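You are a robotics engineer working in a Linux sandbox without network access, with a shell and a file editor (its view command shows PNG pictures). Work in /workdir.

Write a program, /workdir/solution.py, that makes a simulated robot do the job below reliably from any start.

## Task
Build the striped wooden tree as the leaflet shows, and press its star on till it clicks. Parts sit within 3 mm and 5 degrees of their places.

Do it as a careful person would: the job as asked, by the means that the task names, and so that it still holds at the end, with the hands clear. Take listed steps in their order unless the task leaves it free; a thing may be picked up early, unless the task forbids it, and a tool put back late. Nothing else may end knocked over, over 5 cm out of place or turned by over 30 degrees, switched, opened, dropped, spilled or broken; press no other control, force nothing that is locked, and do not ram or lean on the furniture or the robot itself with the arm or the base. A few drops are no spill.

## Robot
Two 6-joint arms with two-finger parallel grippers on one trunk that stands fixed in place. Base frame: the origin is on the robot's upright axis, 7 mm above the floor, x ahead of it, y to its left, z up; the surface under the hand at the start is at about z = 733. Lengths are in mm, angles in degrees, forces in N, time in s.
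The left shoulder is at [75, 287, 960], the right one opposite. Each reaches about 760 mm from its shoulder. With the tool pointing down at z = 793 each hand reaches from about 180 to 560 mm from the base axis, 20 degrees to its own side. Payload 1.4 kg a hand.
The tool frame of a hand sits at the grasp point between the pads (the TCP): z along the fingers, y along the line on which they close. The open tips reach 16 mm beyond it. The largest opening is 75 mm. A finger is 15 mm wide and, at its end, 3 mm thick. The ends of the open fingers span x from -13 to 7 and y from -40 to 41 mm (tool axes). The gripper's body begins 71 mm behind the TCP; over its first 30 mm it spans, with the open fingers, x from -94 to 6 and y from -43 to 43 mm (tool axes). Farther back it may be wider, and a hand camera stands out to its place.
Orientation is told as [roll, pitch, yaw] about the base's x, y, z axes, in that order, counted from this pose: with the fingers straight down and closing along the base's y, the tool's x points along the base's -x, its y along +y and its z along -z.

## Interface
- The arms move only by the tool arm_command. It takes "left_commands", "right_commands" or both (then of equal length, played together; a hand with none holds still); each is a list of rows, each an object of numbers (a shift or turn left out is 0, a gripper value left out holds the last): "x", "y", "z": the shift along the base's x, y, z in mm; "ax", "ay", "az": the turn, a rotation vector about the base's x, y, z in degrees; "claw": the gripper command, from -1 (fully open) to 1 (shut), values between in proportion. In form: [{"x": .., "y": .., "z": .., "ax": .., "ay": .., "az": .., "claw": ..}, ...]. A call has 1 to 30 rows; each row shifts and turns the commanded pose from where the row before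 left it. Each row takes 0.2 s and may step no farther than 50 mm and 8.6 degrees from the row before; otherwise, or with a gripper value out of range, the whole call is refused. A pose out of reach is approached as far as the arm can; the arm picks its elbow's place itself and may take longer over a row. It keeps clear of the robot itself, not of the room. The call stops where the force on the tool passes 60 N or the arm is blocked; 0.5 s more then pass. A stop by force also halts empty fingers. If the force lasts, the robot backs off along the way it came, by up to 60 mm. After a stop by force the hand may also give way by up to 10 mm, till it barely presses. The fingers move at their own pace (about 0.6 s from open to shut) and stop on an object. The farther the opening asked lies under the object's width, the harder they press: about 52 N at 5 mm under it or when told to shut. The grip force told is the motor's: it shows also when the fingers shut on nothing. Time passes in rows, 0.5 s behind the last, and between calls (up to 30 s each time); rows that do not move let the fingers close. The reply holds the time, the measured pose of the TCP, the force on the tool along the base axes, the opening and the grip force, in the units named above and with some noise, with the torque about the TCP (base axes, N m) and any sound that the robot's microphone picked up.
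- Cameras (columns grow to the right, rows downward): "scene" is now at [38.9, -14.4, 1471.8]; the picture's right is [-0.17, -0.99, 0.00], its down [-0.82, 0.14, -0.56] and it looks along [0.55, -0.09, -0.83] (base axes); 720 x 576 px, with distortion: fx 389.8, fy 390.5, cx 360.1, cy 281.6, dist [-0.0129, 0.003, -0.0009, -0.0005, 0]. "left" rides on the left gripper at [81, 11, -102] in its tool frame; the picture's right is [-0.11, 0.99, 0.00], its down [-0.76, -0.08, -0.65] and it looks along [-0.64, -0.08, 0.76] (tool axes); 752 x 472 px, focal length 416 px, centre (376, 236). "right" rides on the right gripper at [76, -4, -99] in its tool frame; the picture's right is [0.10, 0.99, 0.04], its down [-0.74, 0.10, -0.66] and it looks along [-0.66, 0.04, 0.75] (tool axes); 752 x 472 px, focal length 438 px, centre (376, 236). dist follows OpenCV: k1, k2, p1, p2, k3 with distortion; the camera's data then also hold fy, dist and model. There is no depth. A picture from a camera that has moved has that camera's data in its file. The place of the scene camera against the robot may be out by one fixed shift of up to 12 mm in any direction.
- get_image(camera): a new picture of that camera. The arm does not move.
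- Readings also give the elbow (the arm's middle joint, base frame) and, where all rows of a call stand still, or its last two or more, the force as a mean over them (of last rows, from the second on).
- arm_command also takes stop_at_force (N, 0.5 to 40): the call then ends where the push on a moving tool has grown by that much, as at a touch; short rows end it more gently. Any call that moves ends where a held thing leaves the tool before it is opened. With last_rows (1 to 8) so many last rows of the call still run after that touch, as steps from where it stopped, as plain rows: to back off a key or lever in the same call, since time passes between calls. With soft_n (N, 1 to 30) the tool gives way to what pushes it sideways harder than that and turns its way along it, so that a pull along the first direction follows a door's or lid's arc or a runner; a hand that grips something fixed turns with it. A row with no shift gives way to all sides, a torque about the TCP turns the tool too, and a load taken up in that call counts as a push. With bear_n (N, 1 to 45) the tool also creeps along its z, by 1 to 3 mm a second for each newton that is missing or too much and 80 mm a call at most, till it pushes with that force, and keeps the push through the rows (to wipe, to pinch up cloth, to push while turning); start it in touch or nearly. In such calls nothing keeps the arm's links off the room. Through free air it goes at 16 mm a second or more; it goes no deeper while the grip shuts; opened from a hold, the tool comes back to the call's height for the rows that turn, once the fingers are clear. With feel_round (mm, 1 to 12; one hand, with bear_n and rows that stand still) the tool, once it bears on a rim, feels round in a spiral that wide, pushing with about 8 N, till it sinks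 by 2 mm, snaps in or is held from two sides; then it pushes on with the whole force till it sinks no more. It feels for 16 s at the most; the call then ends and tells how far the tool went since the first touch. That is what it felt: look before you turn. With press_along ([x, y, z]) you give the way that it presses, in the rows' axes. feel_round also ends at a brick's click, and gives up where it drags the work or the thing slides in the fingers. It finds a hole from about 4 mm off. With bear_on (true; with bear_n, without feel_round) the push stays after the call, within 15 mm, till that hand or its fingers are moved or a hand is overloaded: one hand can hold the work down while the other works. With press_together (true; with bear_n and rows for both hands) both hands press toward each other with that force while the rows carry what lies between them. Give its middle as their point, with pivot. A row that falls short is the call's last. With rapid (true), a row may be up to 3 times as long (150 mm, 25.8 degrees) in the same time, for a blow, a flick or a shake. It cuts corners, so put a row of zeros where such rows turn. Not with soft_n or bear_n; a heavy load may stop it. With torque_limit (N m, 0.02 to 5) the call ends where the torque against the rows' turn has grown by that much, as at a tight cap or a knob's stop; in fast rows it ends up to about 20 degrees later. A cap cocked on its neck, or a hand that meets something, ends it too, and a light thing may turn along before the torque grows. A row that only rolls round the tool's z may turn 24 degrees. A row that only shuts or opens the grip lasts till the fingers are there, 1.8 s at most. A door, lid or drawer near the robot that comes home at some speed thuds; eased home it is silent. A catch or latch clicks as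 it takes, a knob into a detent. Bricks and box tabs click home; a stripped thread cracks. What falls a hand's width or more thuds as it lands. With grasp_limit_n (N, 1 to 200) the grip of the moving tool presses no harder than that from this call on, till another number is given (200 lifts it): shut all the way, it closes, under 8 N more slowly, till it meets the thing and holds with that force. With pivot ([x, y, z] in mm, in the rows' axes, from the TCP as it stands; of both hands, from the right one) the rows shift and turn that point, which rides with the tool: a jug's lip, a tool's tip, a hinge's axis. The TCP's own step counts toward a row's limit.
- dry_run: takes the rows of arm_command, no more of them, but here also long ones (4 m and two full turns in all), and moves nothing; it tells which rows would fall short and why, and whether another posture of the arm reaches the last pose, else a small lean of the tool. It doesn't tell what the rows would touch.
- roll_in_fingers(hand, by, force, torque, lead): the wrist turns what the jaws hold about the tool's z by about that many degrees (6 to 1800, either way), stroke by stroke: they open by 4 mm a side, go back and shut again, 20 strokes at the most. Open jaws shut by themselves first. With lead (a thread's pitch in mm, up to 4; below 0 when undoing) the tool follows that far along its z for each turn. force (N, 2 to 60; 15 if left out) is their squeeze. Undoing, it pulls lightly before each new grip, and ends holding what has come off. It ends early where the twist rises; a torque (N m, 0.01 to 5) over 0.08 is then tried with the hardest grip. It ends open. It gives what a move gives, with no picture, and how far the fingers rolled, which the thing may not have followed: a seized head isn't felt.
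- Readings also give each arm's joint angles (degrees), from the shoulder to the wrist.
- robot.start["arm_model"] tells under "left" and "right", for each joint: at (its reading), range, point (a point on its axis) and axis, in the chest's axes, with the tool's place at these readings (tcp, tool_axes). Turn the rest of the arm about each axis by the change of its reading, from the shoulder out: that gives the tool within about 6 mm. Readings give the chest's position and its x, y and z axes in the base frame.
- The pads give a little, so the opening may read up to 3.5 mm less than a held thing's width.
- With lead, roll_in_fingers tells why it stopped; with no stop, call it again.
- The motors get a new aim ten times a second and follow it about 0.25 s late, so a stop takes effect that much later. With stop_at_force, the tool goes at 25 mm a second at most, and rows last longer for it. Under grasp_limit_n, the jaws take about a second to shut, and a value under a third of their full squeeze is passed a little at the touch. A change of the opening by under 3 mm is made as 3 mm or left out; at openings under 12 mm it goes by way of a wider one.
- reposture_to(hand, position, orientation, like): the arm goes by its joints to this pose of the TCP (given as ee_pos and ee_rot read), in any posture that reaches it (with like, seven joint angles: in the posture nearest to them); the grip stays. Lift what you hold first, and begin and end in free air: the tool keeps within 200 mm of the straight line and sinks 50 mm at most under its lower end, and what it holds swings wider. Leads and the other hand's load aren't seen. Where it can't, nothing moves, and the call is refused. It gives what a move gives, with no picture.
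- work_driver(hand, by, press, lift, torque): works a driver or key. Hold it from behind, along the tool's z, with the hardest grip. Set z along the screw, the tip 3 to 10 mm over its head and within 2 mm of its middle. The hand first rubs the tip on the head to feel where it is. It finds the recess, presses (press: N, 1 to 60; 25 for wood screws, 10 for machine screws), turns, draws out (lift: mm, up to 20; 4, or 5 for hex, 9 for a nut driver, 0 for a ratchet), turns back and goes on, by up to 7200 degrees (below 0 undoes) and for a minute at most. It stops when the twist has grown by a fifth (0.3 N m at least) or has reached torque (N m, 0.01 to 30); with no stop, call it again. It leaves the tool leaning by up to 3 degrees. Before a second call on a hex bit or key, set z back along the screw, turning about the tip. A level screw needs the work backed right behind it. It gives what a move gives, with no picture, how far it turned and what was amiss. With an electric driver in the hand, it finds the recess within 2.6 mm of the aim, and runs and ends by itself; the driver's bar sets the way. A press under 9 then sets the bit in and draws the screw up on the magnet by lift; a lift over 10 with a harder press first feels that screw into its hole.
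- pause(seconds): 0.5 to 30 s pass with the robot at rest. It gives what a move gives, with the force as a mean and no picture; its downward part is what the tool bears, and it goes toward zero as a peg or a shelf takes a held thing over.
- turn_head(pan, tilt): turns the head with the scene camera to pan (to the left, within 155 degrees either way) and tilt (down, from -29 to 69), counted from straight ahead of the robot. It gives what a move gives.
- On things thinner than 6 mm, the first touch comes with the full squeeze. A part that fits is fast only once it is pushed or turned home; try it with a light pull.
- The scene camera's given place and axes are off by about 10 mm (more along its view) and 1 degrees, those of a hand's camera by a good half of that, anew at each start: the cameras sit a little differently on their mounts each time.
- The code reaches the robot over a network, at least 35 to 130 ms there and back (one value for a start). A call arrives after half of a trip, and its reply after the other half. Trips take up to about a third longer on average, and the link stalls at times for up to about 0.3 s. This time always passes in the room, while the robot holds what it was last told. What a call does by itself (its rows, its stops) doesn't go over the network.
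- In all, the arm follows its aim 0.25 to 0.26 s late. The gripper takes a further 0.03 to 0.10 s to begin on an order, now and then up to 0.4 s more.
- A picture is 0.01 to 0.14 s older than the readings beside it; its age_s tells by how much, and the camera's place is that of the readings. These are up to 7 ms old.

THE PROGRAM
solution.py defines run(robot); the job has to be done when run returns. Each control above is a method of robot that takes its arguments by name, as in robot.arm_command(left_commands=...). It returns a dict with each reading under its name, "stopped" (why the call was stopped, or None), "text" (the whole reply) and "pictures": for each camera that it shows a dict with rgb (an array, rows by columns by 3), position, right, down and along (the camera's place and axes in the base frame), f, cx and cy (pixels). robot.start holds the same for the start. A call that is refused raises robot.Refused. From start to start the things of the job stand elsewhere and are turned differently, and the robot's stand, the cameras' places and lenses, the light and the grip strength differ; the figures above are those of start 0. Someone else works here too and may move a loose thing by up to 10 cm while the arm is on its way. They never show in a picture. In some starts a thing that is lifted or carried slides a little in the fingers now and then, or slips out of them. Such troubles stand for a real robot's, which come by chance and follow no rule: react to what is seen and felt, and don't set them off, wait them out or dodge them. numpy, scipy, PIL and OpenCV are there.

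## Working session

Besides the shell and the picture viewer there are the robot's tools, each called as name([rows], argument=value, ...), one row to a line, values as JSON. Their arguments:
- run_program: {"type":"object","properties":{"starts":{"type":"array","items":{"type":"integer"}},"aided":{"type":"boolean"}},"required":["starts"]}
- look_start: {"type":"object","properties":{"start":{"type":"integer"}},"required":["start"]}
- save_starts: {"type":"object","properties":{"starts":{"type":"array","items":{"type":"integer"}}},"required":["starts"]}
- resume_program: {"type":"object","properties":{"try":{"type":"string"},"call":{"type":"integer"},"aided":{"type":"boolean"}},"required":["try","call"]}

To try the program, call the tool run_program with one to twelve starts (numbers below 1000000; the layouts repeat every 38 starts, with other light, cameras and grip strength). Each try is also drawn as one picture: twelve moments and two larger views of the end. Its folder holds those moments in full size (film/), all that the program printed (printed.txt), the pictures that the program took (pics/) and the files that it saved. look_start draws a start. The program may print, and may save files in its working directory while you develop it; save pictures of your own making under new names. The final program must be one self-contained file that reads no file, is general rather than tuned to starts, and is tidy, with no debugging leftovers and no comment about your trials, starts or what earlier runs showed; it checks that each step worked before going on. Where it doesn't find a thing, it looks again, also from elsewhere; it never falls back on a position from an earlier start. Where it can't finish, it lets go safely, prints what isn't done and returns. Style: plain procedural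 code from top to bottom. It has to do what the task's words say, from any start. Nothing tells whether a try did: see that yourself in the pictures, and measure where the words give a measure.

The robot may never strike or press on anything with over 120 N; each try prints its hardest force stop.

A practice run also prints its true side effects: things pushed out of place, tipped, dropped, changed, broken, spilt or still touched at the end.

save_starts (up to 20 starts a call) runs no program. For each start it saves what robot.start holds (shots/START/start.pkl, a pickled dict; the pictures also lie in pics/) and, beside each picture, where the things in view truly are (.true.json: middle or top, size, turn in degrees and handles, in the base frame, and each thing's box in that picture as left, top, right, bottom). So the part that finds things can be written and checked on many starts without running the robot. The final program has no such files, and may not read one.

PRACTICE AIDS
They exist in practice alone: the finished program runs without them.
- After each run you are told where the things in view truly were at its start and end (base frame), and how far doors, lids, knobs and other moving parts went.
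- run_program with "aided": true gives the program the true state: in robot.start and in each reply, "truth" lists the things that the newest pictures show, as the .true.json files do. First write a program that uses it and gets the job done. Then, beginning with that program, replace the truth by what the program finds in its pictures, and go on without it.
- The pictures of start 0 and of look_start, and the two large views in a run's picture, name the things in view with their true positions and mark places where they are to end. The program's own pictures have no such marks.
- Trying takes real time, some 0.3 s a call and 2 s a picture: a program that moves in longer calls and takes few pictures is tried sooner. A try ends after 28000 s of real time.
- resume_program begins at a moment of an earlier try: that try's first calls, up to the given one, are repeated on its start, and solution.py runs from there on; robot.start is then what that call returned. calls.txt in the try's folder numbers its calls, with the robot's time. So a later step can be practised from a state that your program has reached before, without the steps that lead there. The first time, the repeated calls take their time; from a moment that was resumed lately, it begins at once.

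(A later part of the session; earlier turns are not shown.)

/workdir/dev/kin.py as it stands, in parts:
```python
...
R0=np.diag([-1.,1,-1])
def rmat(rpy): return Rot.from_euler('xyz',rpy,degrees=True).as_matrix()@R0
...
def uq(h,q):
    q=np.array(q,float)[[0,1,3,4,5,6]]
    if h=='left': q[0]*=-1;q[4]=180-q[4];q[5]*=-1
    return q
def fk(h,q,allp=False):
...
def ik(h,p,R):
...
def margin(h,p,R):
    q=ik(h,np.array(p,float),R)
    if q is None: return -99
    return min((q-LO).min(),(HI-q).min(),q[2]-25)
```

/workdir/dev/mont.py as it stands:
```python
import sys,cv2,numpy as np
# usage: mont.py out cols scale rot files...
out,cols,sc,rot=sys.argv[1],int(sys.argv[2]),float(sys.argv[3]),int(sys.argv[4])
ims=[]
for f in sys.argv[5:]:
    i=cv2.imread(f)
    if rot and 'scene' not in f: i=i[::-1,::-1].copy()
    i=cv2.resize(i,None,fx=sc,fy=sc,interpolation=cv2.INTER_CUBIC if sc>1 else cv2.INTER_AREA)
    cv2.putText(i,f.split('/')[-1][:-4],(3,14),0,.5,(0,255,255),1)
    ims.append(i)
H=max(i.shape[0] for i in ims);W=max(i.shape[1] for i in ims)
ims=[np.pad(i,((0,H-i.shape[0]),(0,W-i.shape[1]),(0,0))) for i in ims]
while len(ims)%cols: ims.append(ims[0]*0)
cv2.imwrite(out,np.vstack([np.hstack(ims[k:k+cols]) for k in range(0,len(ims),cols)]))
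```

```bash
cd /workdir && cat > dev/lib1.py <<'E'
import cv2, pickle, time
class S: pass
def init(robot):
    S.r=robot; S.last=robot.start; S.log=[]
    S.cmd={h:[np.array(robot.start[h+'_ee_pos'],float),rmat(robot.start[h+'_ee_rot'])] for h in('left','right')}
def rows(h,p,R,step=45,claw=None,n=None):
    p0,Rc=S.cmd[h]
    d=np.array(p,float)-p0; rv=Rot.from_matrix(R@Rc.T).as_rotvec(degrees=True)
    n=n or max(1,int(np.ceil(max(np.linalg.norm(d)/step,np.linalg.norm(rv)/8))))
    r=dict(zip(('x','y','z','ax','ay','az'),map(float,np.r_[d,rv]/n)))
    if claw is not None: r['claw']=claw
    return [dict(r) for _ in range(n)]
def show(h,tag=''):
    L=S.last
    ex=[(k,v) for k,v in L.items() if not k.startswith(('left_','right_','chest','head','left joints','right joints')) and k not in('t','text','truth','pictures','stopped')]
    print(h,tag,'->',L[h+'_ee_pos'],L[h+'_ee_rot'],'F',L[h+'_force'],'w',L[h+'_grip_width'],L['stopped'],L['t'],ex or '')
def raw(h,rs,tag='',**kw):
    S.last=S.r.arm_command(**{h+'_commands':rs},**kw); show(h,tag); return S.last
def go(h,p,rpy,step=45,claw=None,**kw):
    R=rmat(rpy) if np.ndim(rpy)==1 else rpy
    if margin(h,p,R)<1: print('UNREACHABLE',h,p,rpy,ik(h,np.array(p,float),R)); return
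    rs=rows(h,p,R,step,claw)
    for i in range(0,len(rs),30):
        S.last=S.r.arm_command(**{h+'_commands':rs[i:i+30]},**kw)
    S.cmd[h]=[np.array(p,float),R]
    show(h,'cmd %s %s'%(np.round(p,1),np.round(Rot.from_matrix(R@R0).as_euler('xyz',degrees=True),1)))
    return S.last
def pic(c):
    r=S.r.get_image(camera=c)
    S.log.append(dict(cam=c,pic=r['pictures'][c],truth=r.get('truth'),read={k:v for k,v in S.last.items() if k not in('pictures','truth','text')}))
    return r['pictures'][c]
def save(): pickle.dump(S.log,open('log.pkl','wb'))
E
cat dev/kin.py dev/lib1.py > solution.py; cat >> solution.py <<'E'
def run(robot):
    init(robot)
    go('left',[250,300,1000],[0,0,0])
    # star
    for p,r in (([345,-209,860],[0,0,-12]),([320,-205,830],[0,0,-12]),([330,-205,850],[0,20,-12]),([335,-250,840],[0,0,78]),([300,-215,830],[0,-10,30]),
                ([400,-123,850],[0,10,-16]),([406,-123,790],[0,0,-16]),([406,-123,795],[0,20,-16]),([406,-123,795],[0,20,50]),([406,-123,850],[0,20,50]),
                ([313,-158,850],[0,0,55]),([313,-158,785],[0,0,55]),([313,-158,790],[0,30,55]),([330,-158,1000],[0,-20,7]),
                ([520,-77,990],[0,-35,7]),([530,-77,955],[0,-30,7]),([530,-77,900],[0,-30,7]),([530,-77,820],[0,-20,7]),([480,-77,800],[0,-20,7]),([400,-77,950],[0,-20,7]),([400,-60,940],[0,0,0])):
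        go('right',p,r,step=30); pic('right')
    pic('scene')
    go('left',[400,200,960],[0,-45,-90]); pic('left')
    go('left',[400,100,990],[0,-50,-90]); pic('left')
    go('right',[400,-60,940],[0,0,90]); pic('left'); pic('scene')
    for c in (-0.6,-0.2,0.2,0.4,0.6,1):
        raw('right',[dict(claw=c)]); pic('right')
    pic('left')
    save()
E
```

```text
(no output)
```

run_program(starts=[0], aided=true)

```text
start 0: the program ran to its end; ended at 53 s after 63 calls; force stops 0; side effects: none; picture: runs/006_start0/film.png
truly, at the start (base frame, mm): tree foot middle [561.0, -71.0, 840.0], turned -173.0 degrees; tree trunk middle [406.0, -123.0, 752.0], turned 164.0 degrees; green tree slat middle [632.0, 88.0, 748.0], turned -5.0 degrees; red tree slat middle [500.0, -454.0, 748.0], turned 68.0 degrees; teal tree slat middle [578.0, -206.0, 748.0], turned 175.0 degrees; orange tree slat middle [463.0, 109.0, 748.0], turned 49.0 degrees; cream tree slat middle [372.0, 221.0, 748.0], turned -84.0 degrees; purple tree slat middle [315.0, -337.0, 748.0], turned 131.0 degrees; blue tree slat middle [357.0, 31.0, 748.0], turned -105.0 degrees; pink tree slat middle [313.0, -158.0, 748.0], turned -125.0 degrees; tree star middle [345.0, -209.0, 772.0], turned 78.0 degrees; tree parts board middle [446.0, -131.0, 740.0], turned -102.0 degrees
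truly, at the end (base frame, mm): tree foot middle [554.0, -62.0, 840.0], turned 179.0 degrees; tree trunk middle [406.0, -123.0, 752.0], turned 164.0 degrees; green tree slat middle [632.0, 88.0, 748.0], turned -5.0 degrees; red tree slat middle [500.0, -454.0, 748.0], turned 68.0 degrees; teal tree slat middle [578.0, -206.0, 748.0], turned 175.0 degrees; orange tree slat middle [463.0, 109.0, 748.0], turned 49.0 degrees; cream tree slat middle [372.0, 221.0, 748.0], turned -84.0 degrees; purple tree slat middle [315.0, -337.0, 748.0], turned 131.0 degrees; blue tree slat middle [357.0, 31.0, 748.0], turned -105.0 degrees; pink tree slat middle [313.0, -158.0, 748.0], turned -125.0 degrees; tree star middle [301.0, -259.0, 746.0], turned 154.0 degrees; tree parts board middle [446.0, -131.0, 740.0], turned -102.0 degrees; tree leaflet middle [736.0, -267.0, 866.0], turned -104.0 degrees
0, -1.3, 0.0] w 75.0 None 16.6 
right cmd [ 406 -123  795] [ 0. 20. 50.] -> [402.2, -122.7, 797.2] [0.8, 20.6, 47.6] F [1.7, 0.7, 0.5] w 75.0 None 19.2 
UNREACHABLE right [406, -123, 850] [0, 20, 50] [ 31.65495256  62.19924353  46.55682486  90.30256303  96.1796941
 -17.30669221]
right cmd [ 313 -158  850] [ 0.  0. 55.] -> [310.5, -165.9, 852.5] [0.0, 2.7, 53.7] F [0.4, 0.6, 1.4] w 75.0 None 21.0 
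right cmd [ 313 -158  785] [ 0.  0. 55.] -> [316.6, -158.0, 800.2] [-0.4, -0.5, 54.4] F [-1.6, 0.7, 5.9] w 74.8 None 22.4 
right cmd [ 313 -158  790] [ 0. 30. 55.] -> [318.2, -154.5, 786.0] [0.5, 26.5, 55.0] F [-1.7, -2.2, 0.2] w 75.0 None 24.0 
right cmd [ 330 -158 1000] [  0. -20.   7.] -> [325.8, -157.3, 999.7] [-0.1, -18.6, 9.5] F [-0.2, 0.8, 1.5] w 75.0 None 26.6 
right cmd [520 -77 990] [ -0. -35.   7.] -> [511.0, -75.6, 992.1] [0.9, -33.9, 6.7] F [-2.4, -1.4, -1.0] w 75.0 None 28.9 
right cmd [530 -77 955] [ -0. -30.   7.] -> [528.6, -77.1, 958.5] [-0.1, -30.9, 6.7] F [-2.3, -1.0, -0.2] w 75.0 None 30.1 
right cmd [530 -77 900] [ -0. -30.   7.] -> [524.0, -78.1, 912.2] [-0.5, -29.7, 7.0] F [0.2, -0.2, 0.5] w 75.0 None 31.3 
right cmd [530 -77 820] [  0. -20.   7.] -> [548.2, -70.3, 861.1] [1.3, -26.8, 6.1] F [-4.1, -2.8, 6.9] w 75.0 None 32.7 
right cmd [480 -77 800] [  0. -20.   7.] -> [524.1, -65.0, 848.1] [3.8, -30.3, 5.2] F [-1.0, -1.3, 11.5] w 75.0 None 33.9 
right cmd [400 -77 950] [  0. -20.   7.] -> [403.1, -77.0, 937.1] [0.2, -19.2, 7.6] F [-0.2, -1.0, -1.1] w 75.0 None 35.9 
right cmd [400 -60 940] [0. 0. 0.] -> [408.2, -57.7, 941.5] [0.3, -3.4, 1.6] F [-3.2, -1.7, -1.0] w 75.0 None 37.3 
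left cmd [400 200 960] [ -0. -45. -90.] -> [398.6, 204.0, 956.4] [-0.8, -43.3, -87.1] F [-2.0, -0.2, -1.9] w 75.0 None 41.1 
left cmd [400 100 990] [ -0. -50. -90.] -> [391.5, 105.1, 973.9] [-2.5, -48.0, -89.5] F [-0.5, 0.4, -1.5] w 75.0 None 42.5 
right cmd [400 -60 940] [ 0.  0. 90.] -> [400.1, -64.8, 932.8] [0.9, 1.4, 88.0] F [2.5, 2.3, 0.7] w 75.0 None 45.8 
right  -> [400.7, -64.9, 932.8] [1.0, 1.5, 88.9] F [1.2, 1.1, 0.6] w 60.0 None 47.2 
right  -> [400.7, -64.9, 932.8] [1.0, 1.5, 88.9] F [0.6, 0.8, 0.5] w 45.1 None 48.4 
right  -> [400.7, -64.9, 932.8] [1.0, 1.5, 88.9] F [1.3, 0.9, 0.1] w 29.9 None 49.6 
right  -> [400.7, -64.9, 932.8] [1.0, 1.5, 88.9] F [0.9, 0.5, 0.8] w 23.0 None 50.8 
right  -> [400.7, -64.9, 932.8] [1.0, 1.5, 88.9] F [1.4, 0.2, -0.3] w 15.0 None 52.0 
right  -> [400.7, -64.9, 932.8] [1.0, 1.5, 88.9] F [1.8, 0.8, 0.5] w 0.0 None 53.0
```

```bash
cd /workdir && head -12 runs/006_start0/printed.txt; ls runs/006_start0 runs/006_start0/pics/*.png | tr '\n' ' ' | sed 's#runs/006_start0/pics/##g'; F=$(ls runs/006_start0/pics/*right.png | tail -n +2); python3 dev/mont.py dev/a.png 3 0.85 1 $(echo "$F" | head -12);  python3 dev/mont.py dev/b.png 3 0.85 1 $(echo "$F" | tail -n +13 | head -9) $(ls runs/006_start0/pics/*left.png | tail -n +2|head -3)
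```

```text
left cmd [ 250  300 1000] [0. 0. 0.] -> [250.5, 296.3, 1001.2] [0.3, 0.8, 2.6] F [1.4, 0.2, 1.2] w 75.0 None 1.6 
right cmd [ 345 -209  860] [  0.   0. -12.] -> [342.3, -205.5, 866.6] [0.1, 0.7, -10.7] F [-0.3, 0.4, 0.5] w 75.0 None 3.5 
right cmd [ 320 -205  830] [  0.   0. -12.] -> [316.7, -205.5, 831.6] [-0.4, 1.7, -11.6] F [0.6, -0.1, 0.2] w 75.0 None 4.7 
right cmd [ 330 -205  850] [ -0.  20. -12.] -> [335.9, -203.7, 846.3] [-0.4, 16.6, -12.3] F [-1.6, 0.4, -0.1] w 75.0 None 6.1 
right cmd [ 335 -250  840] [ 0.  0. 78.] -> [328.8, -250.9, 837.3] [1.8, 1.0, 75.3] F [1.2, -0.1, -0.3] w 75.0 None 9.3 
right cmd [ 300 -215  830] [  0. -10.  30.] -> [298.5, -220.2, 829.4] [-0.4, -8.2, 31.9] F [1.9, -0.3, -0.3] w 75.0 None 11.5 
right cmd [ 400 -123  850] [  0.  10. -16.] -> [407.1, -126.6, 852.8] [1.0, 7.0, -13.6] F [-2.1, -0.5, 0.5] w 75.0 None 13.7 
right cmd [ 406 -123  790] [  0.   0. -16.] -> [401.1, -125.2, 796.2] [-0.1, 1.9, -15.3] F [1.6, -0.1, 0.7] w 75.0 None 15.2 
right cmd [ 406 -123  795] [ -0.  20. -16.] -> [413.5, -123.3, 795.4] [0.0, 16.5, -16.4] F [-3.0, -1.3, 0.0] w 75.0 None 16.6 
right cmd [ 406 -123  795] [ 0. 20. 50.] -> [402.2, -122.7, 797.2] [0.8, 20.6, 47.6] F [1.7, 0.7, 0.5] w 75.0 None 19.2 
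UNREACHABLE right [406, -123, 850] [0, 20, 50] [ 31.65495256  62.19924353  46.55682486  90.30256303  96.1796941
 -17.30669221]
000_left.png 000_right.png 000_scene.png 003_right.png 005_right.png 008_right.png 010_right.png 013_right.png 015_right.png 017_right.png 020_right.png 022_right.png 023_right.png 025_right.png 028_right.png 030_right.png 032_right.png 035_right.png 037_right.png 039_right.png 041_right.png 044_right.png 046_right.png 048_right.png 049_scene.png 051_left.png 053_left.png 056_left.png 057_scene.png 059_right.png 061_right.png 063_right.png 065_right.png 068_right.png 070_right.png 071_left.png  runs/006_start0: calls.txt film film.png log.pkl pics printed.txt solution.py 
```

View /workdir/dev/a.png

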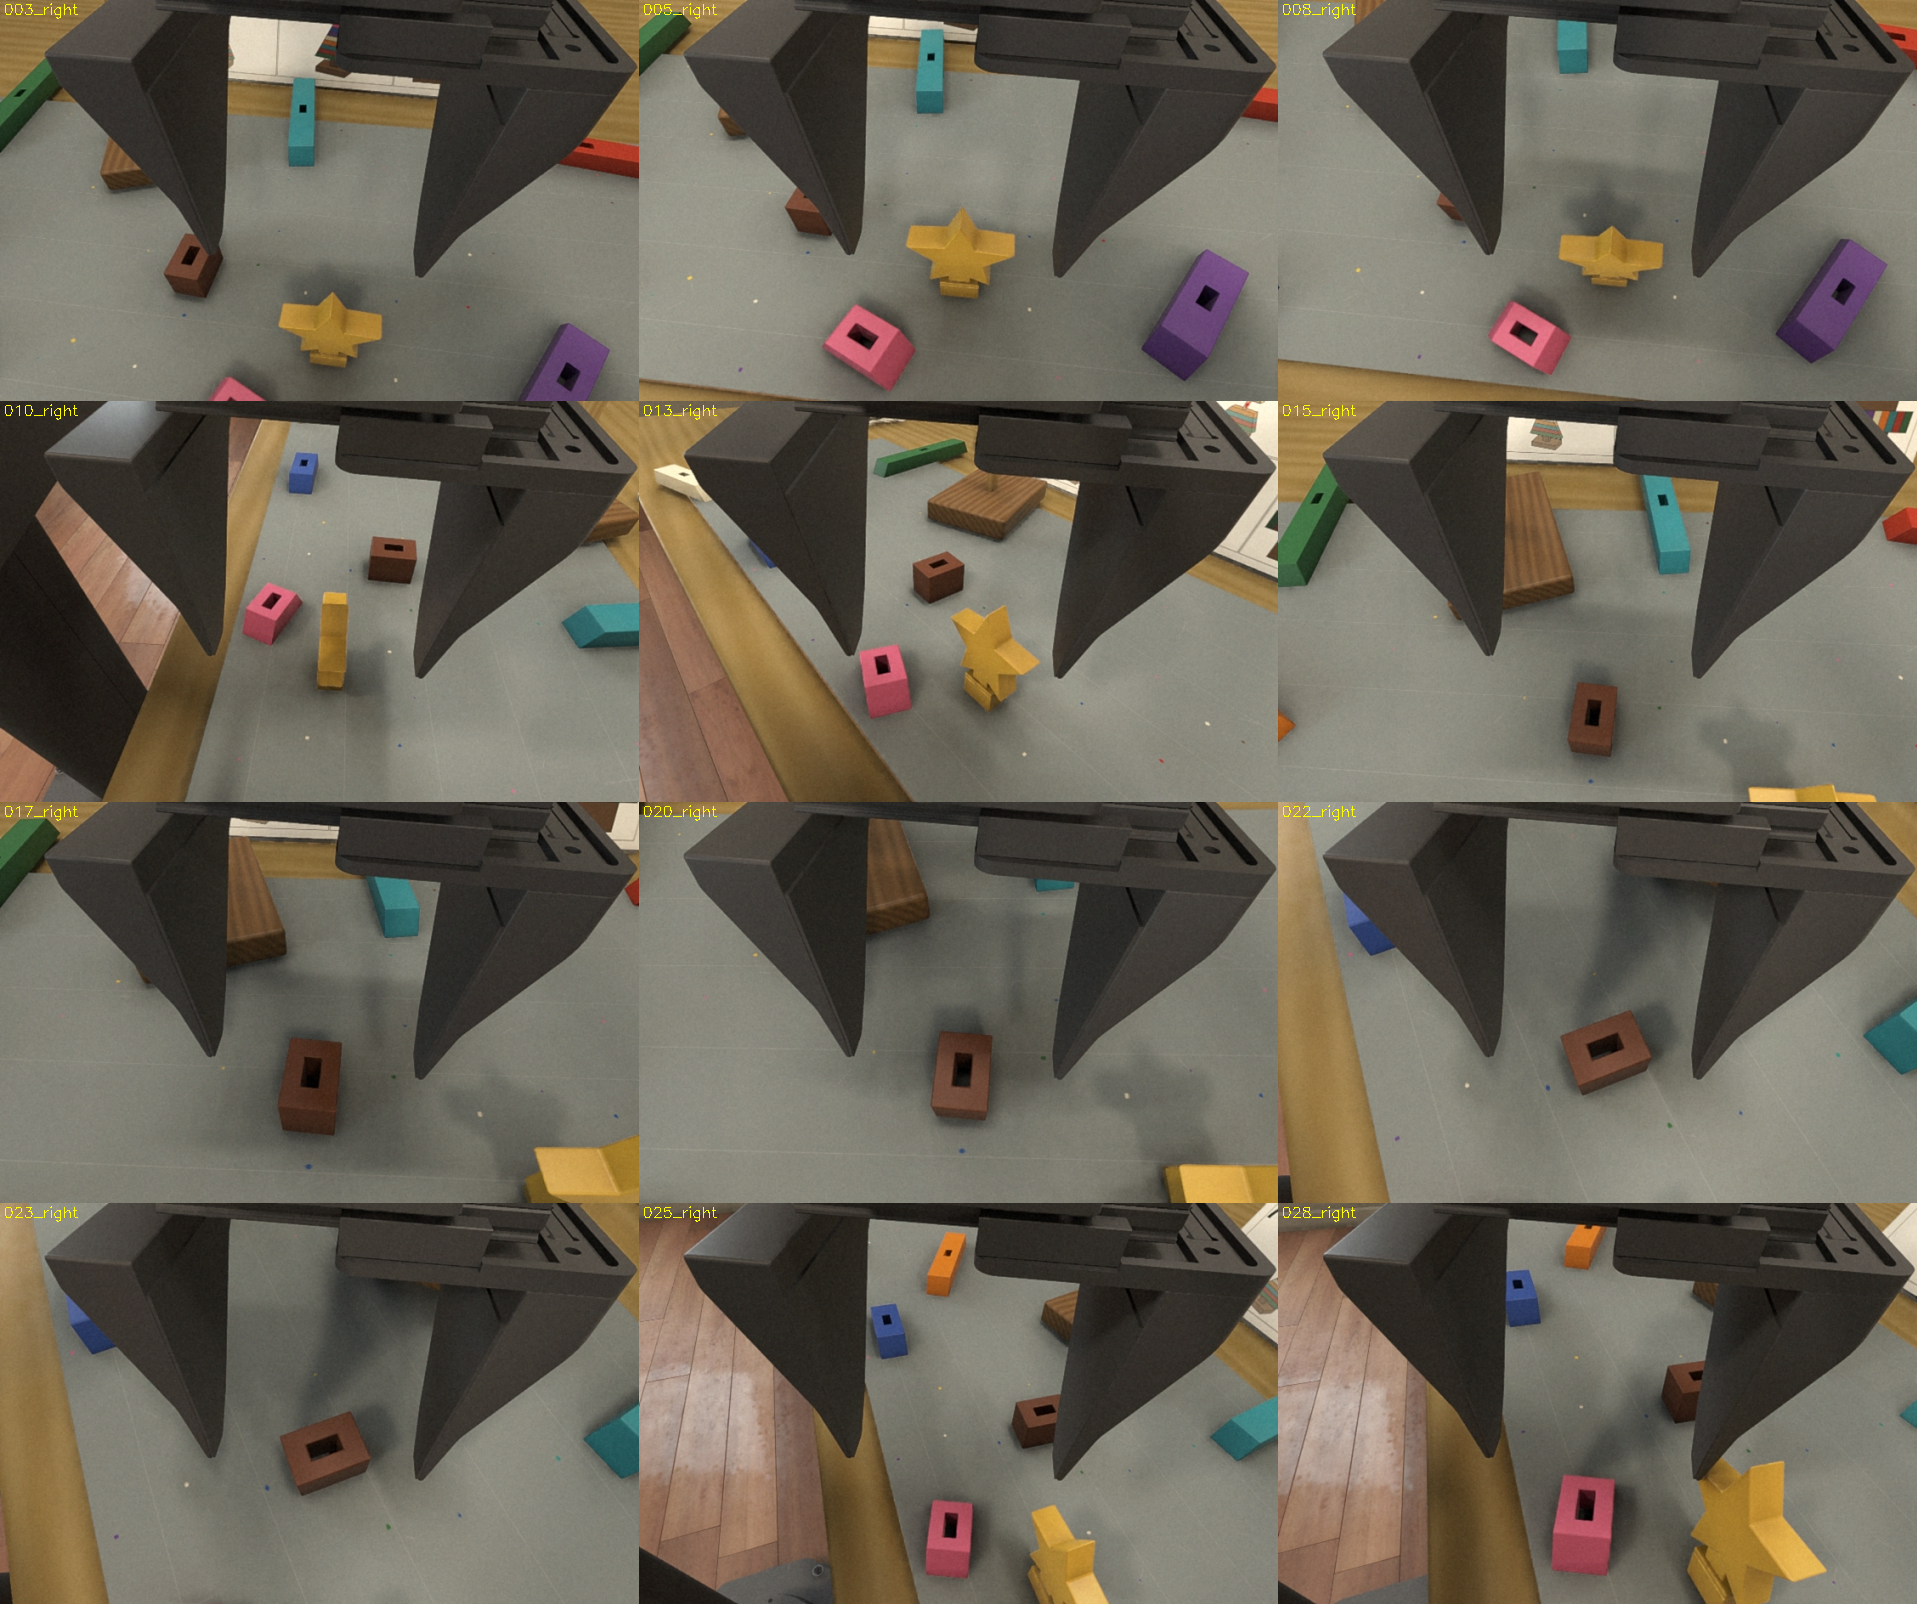

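View /workdir/dev/b.png

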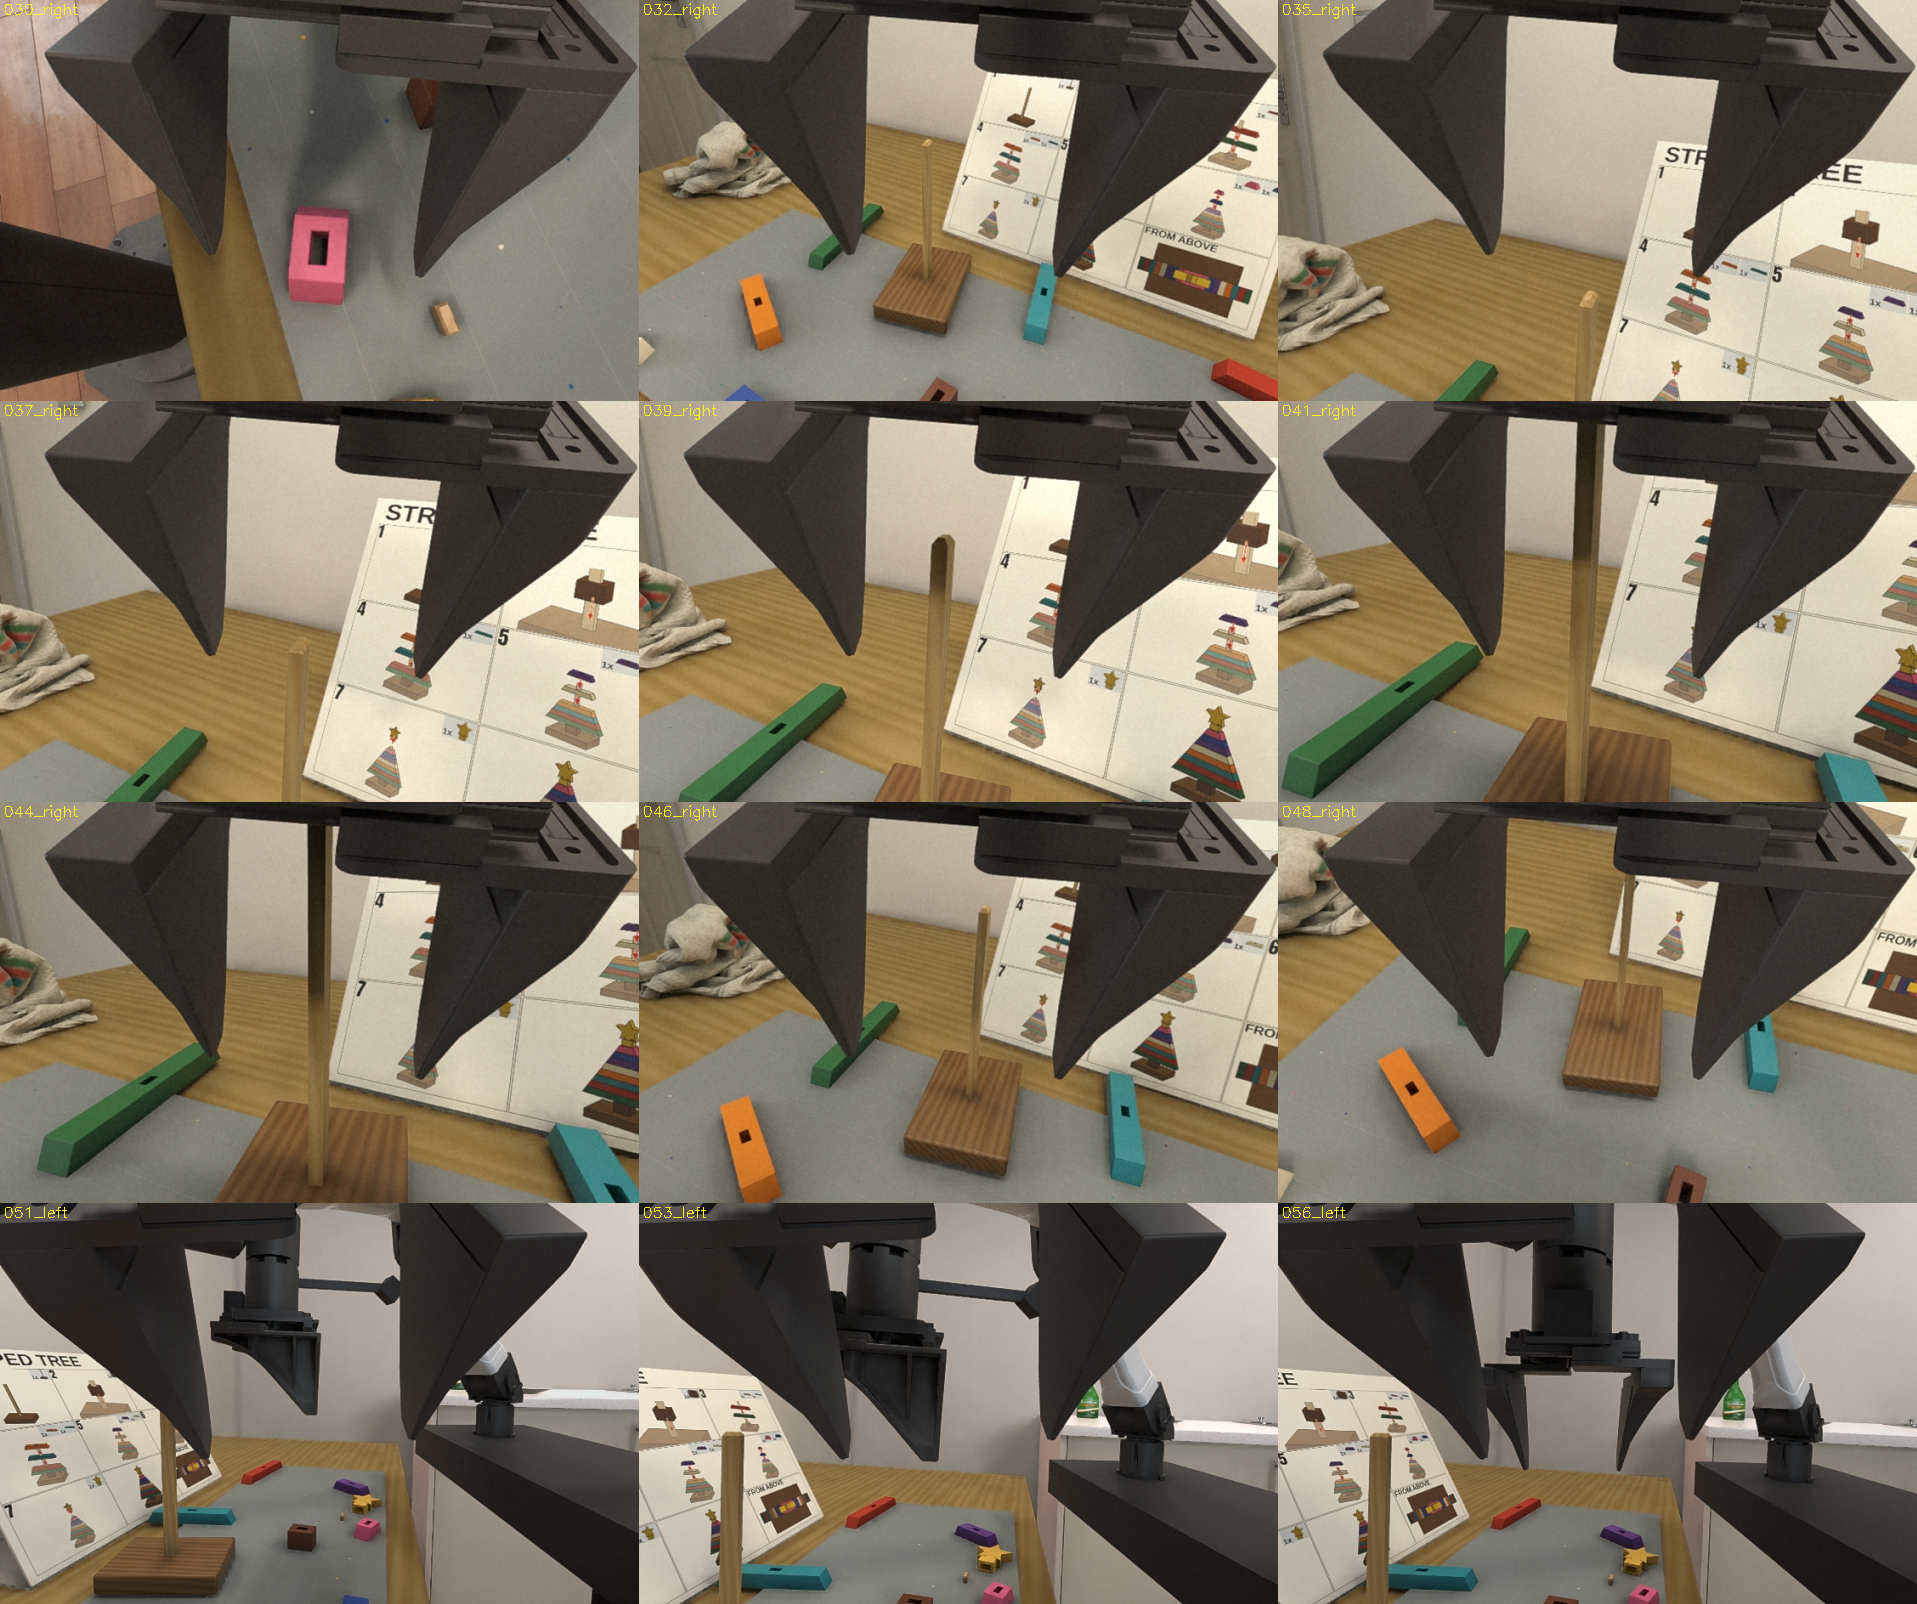

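```bash
cd /workdir && cat > dev/crop.py <<'E'
import sys,cv2,numpy as np
# crop.py out cols size  file:x:y:half[:gamma] (coords in rotated picture for hand cams)
out,cols,size=sys.argv[1],int(sys.argv[2]),int(sys.argv[3]);ims=[]
for a in sys.argv[4:]:
    p=a.split(':');i=cv2.imread(p[0]);x,y,h=map(int,p[1:4])
    if 'scene' not in p[0]: i=i[::-1,::-1]
    i=np.pad(i,((h,h),(h,h),(0,0)))[y:y+2*h,x:x+2*h]
    if len(p)>4: i=(255*(i/255.)**float(p[4])).astype(np.uint8)
    ims.append(cv2.resize(i,(size,size),interpolation=cv2.INTER_CUBIC))
while len(ims)%cols: ims.append(ims[0]*0)
cv2.imwrite(out,np.vstack([np.hstack(ims[k:k+cols]) for k in range(0,len(ims),cols)]))
E
P=runs/006_start0/pics; python3 dev/crop.py dev/a.png 4 420 $P/035_right.png:366:355:25 $P/039_right.png:357:172:25 $P/053_left.png:110:285:25 $P/053_left.png:410:422:35 $P/053_left.png:350:160:160:0.6 $P/030_right.png:375:300:65 $P/028_right.png:545:390:90 $P/013_right.png:415:305:70
```

```text
(no output)
```

View /workdir/dev/a.png

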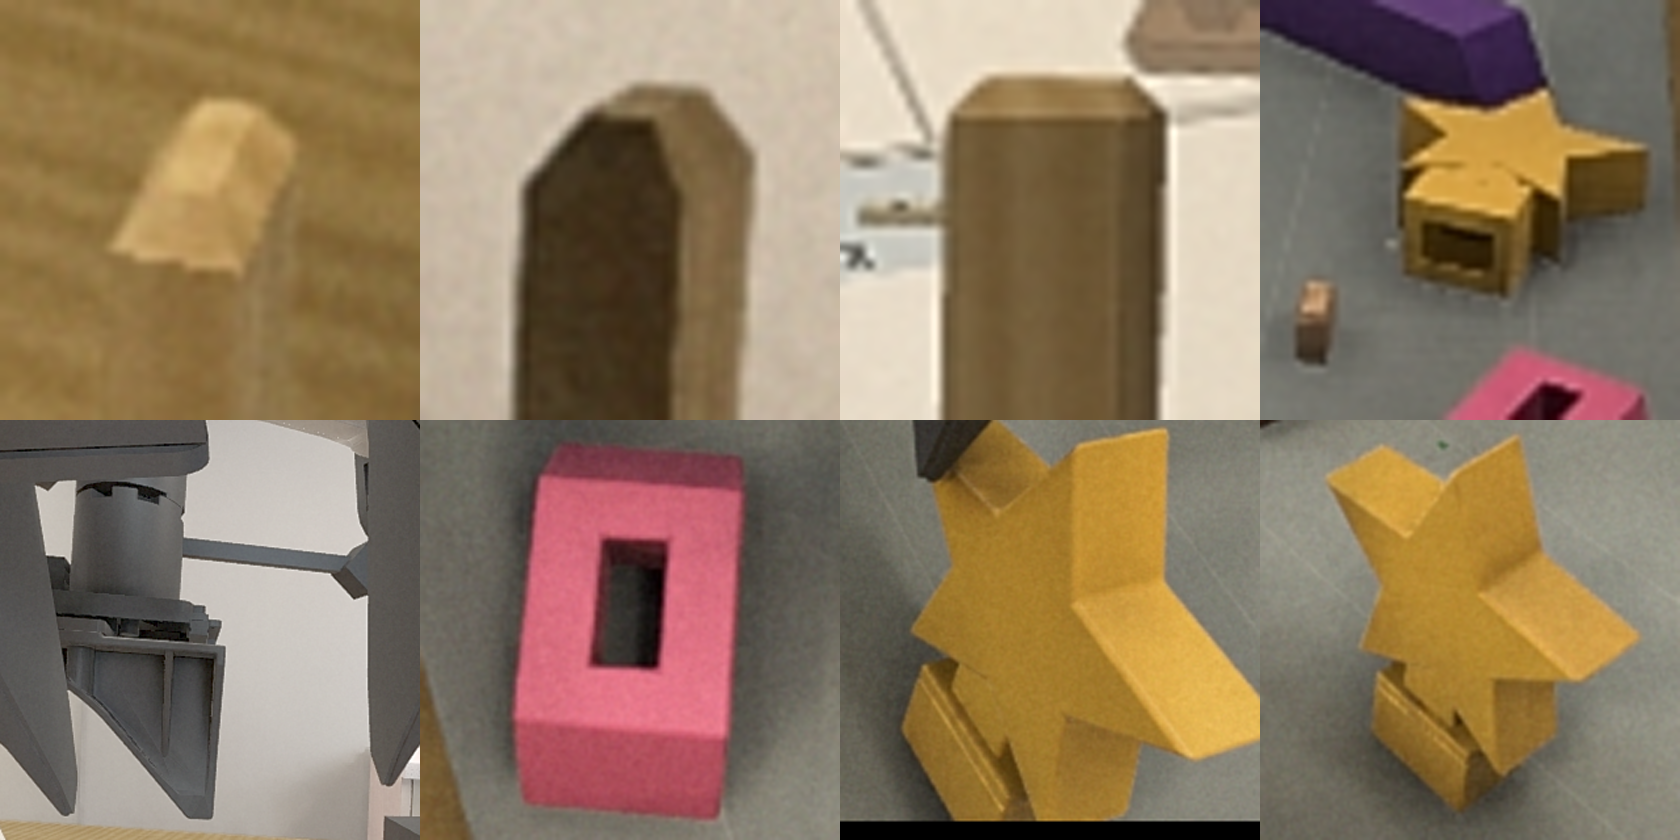

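```bash
cd /workdir && cat dev/kin.py dev/lib1.py > solution.py; cat >> solution.py <<'E'
def run(robot):
    init(robot)
    out=[]
    for h,y in(('right',-150),('left',150)):
        p=np.array([380,y,1020.]);R=rmat([0,-30,0])
        go(h,p,R)
        q0=ik(h,p,R)
        amp=np.array([1,1,1,3,3,3.])
        seq=list(np.arange(0,1.51,.125))+list(np.arange(1.5,-1.51,-.125))+list(np.arange(-1.5,0.01,.125))+[4,0,-4,0,1.5,0,-1.5,0,0,0]
        for a in seq:
            q=q0+a*amp;pp,RR=fk(h,q)
            r=robot.arm_command(**{h+'_commands':rows(h,pp,RR)});S.cmd[h]=[pp,RR]
            out.append((h,q,uq(h,r[h+'_joint angles']),r[h+'_ee_pos'],r[h+'_ee_rot'],r[h+'_force'],r[h+'_moment'],r['t']))
        go(h,[300,y*2.5,1000],[0,-10,0])
    pickle.dump(out,open('ctl.pkl','wb'))
E
cat > dev/c1.py <<'E'
import sys;sys.path.insert(0,'dev')
from kin import *
import pickle
np.set_printoptions(precision=2,suppress=True,linewidth=170,floatmode='fixed',sign=' ')
o=pickle.load(open(sys.argv[1]+'/ctl.pkl','rb'))
q0=None
for h,qc,q,p,r,F,M,t in o:
    if h!=sys.argv[2]: continue
    if q0 is None:q0=qc
    pp,R,P,A=fk(h,q,True)
    tau=np.array([a@(np.cross((pp-x)/1000,F)+M) for x,a in zip(P,A)])
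    print('%5.2f'%(qc-q0)[0],q-q0,qc-q,tau)
E
```

```text
(no output)
```

run_program(starts=[2,4], aided=true)

```text
start 2: the program ran to its end; ended at 106 s after 126 calls; force stops 0; side effects: none; picture: runs/007_start2/film.png
truly, at the start (base frame, mm): tree foot middle [582.0, -70.0, 836.0], turned 172.0 degrees; tree trunk middle [404.0, -91.0, 751.0], turned -107.0 degrees; green tree slat middle [444.0, 99.0, 748.0], turned 92.0 degrees; red tree slat middle [630.0, -274.0, 748.0], turned 106.0 degrees; teal tree slat middle [519.0, -233.0, 748.0], turned -14.0 degrees; orange tree slat middle [384.0, 27.0, 748.0], turned 88.0 degrees; cream tree slat middle [611.0, 138.0, 748.0], turned 116.0 degrees; purple tree slat middle [425.0, -343.0, 748.0], turned -109.0 degrees; blue tree slat middle [360.0, 181.0, 748.0], turned -47.0 degrees; pink tree slat middle [549.0, -426.0, 748.0], turned -41.0 degrees; tree star middle [422.0, -191.0, 771.0], turned 103.0 degrees; tree parts board middle [500.0, -119.0, 740.0], turned -90.0 degrees
truly, at the end (base frame, mm): tree foot middle [582.0, -70.0, 836.0], turned 172.0 degrees; tree trunk middle [404.0, -91.0, 751.0], turned -107.0 degrees; green tree slat middle [444.0, 99.0, 748.0], turned 92.0 degrees; red tree slat middle [630.0, -274.0, 748.0], turned 106.0 degrees; teal tree slat middle [519.0, -233.0, 748.0], turned -14.0 degrees; orange tree slat middle [384.0, 27.0, 748.0], turned 88.0 degrees; cream tree slat middle [611.0, 138.0, 748.0], turned 116.0 degrees; purple tree slat middle [425.0, -343.0, 748.0], turned -109.0 degrees; blue tree slat middle [360.0, 181.0, 748.0], turned -47.0 degrees; pink tree slat middle [549.0, -426.0, 748.0], turned -41.0 degrees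; tree star middle [422.0, -191.0, 771.0], turned 103.0 degrees; tree parts board middle [500.0, -119.0, 740.0], turned -90.0 degrees
right cmd [ 380. -150. 1020.] [  0. -30.   0.] -> [370.4, -152.3, 1013.1] [0.3, -27.8, 2.4] F [-1.1, 0.6, -1.5] w 75.0 None 2.2 
right cmd [ 300. -375. 1000.] [  0. -10.   0.] -> [303.1, -378.4, 1001.0] [-1.4, -11.4, -2.3] F [-1.6, -0.6, -0.1] w 75.0 None 52.4 
left cmd [ 380.  150. 1020.] [  0. -30.   0.] -> [375.1, 145.1, 1014.5] [-0.6, -27.4, 0.6] F [0.6, -0.3, 1.5] w 75.0 None 53.8 
left cmd [ 300.  375. 1000.] [  0. -10.   0.] -> [302.6, 376.7, 1001.0] [1.0, -11.4, 2.3] F [-1.2, 0.4, -0.9] w 75.0 None 105.9

start 4: the program ran to its end; ended at 104 s after 126 calls; force stops 0; side effects: none; picture: runs/007_start4/film.png
truly, at the start (base frame, mm): tree foot middle [549.0, 85.0, 841.0], turned -177.0 degrees; tree trunk middle [440.0, 48.0, 750.0], turned -115.0 degrees; green tree slat middle [512.0, 268.0, 746.0], turned -89.0 degrees; red tree slat middle [389.0, -226.0, 746.0], turned -64.0 degrees; teal tree slat middle [623.0, -307.0, 746.0], turned -105.0 degrees; orange tree slat middle [354.0, 237.0, 746.0], turned 94.0 degrees; cream tree slat middle [570.0, 261.0, 746.0], turned 96.0 degrees; purple tree slat middle [375.0, -328.0, 746.0], turned 179.0 degrees; blue tree slat middle [458.0, 278.0, 746.0], turned 50.0 degrees; pink tree slat middle [595.0, -126.0, 746.0], turned -104.0 degrees; tree star middle [427.0, -70.0, 771.0], turned 79.0 degrees; tree parts board middle [497.0, 19.0, 739.0], turned -89.0 degrees
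truly, at the end (base frame, mm): tree foot middle [549.0, 85.0, 841.0], turned -177.0 degrees; tree trunk middle [440.0, 48.0, 750.0], turned -115.0 degrees; green tree slat middle [512.0, 268.0, 746.0], turned -89.0 degrees; red tree slat middle [389.0, -226.0, 746.0], turned -64.0 degrees; teal tree slat middle [623.0, -307.0, 746.0], turned -105.0 degrees; orange tree slat middle [354.0, 237.0, 746.0], turned 94.0 degrees; cream tree slat middle [570.0, 261.0, 746.0], turned 96.0 degrees; purple tree slat middle [375.0, -328.0, 746.0], turned 179.0 degrees; blue tree slat middle [458.0, 278.0, 746.0], turned 50.0 degrees; pink tree slat middle [595.0, -126.0, 746.0], turned -104.0 degrees; tree star middle [427.0, -70.0, 771.0], turned 79.0 degrees
right cmd [ 380. -150. 1020.] [  0. -30.   0.] -> [369.2, -152.5, 1014.9] [0.2, -27.6, 2.3] F [-1.2, 0.1, -1.4] w 74.9 None 2.0 
right cmd [ 300. -375. 1000.] [  0. -10.   0.] -> [303.2, -375.8, 1001.0] [-1.2, -11.4, -2.0] F [-0.7, -0.3, -0.6] w 74.9 None 51.8 
left cmd [ 380.  150. 1020.] [  0. -30.   0.] -> [374.1, 147.8, 1015.6] [-0.3, -27.3, -2.0] F [1.8, -0.8, 1.6] w 74.9 None 53.1 
left cmd [ 300.  375. 1000.] [  0. -10.   0.] -> [303.4, 377.9, 1003.4] [1.5, -11.8, 2.5] F [-0.3, -0.8, 0.1] w 74.9 None 104.1
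```

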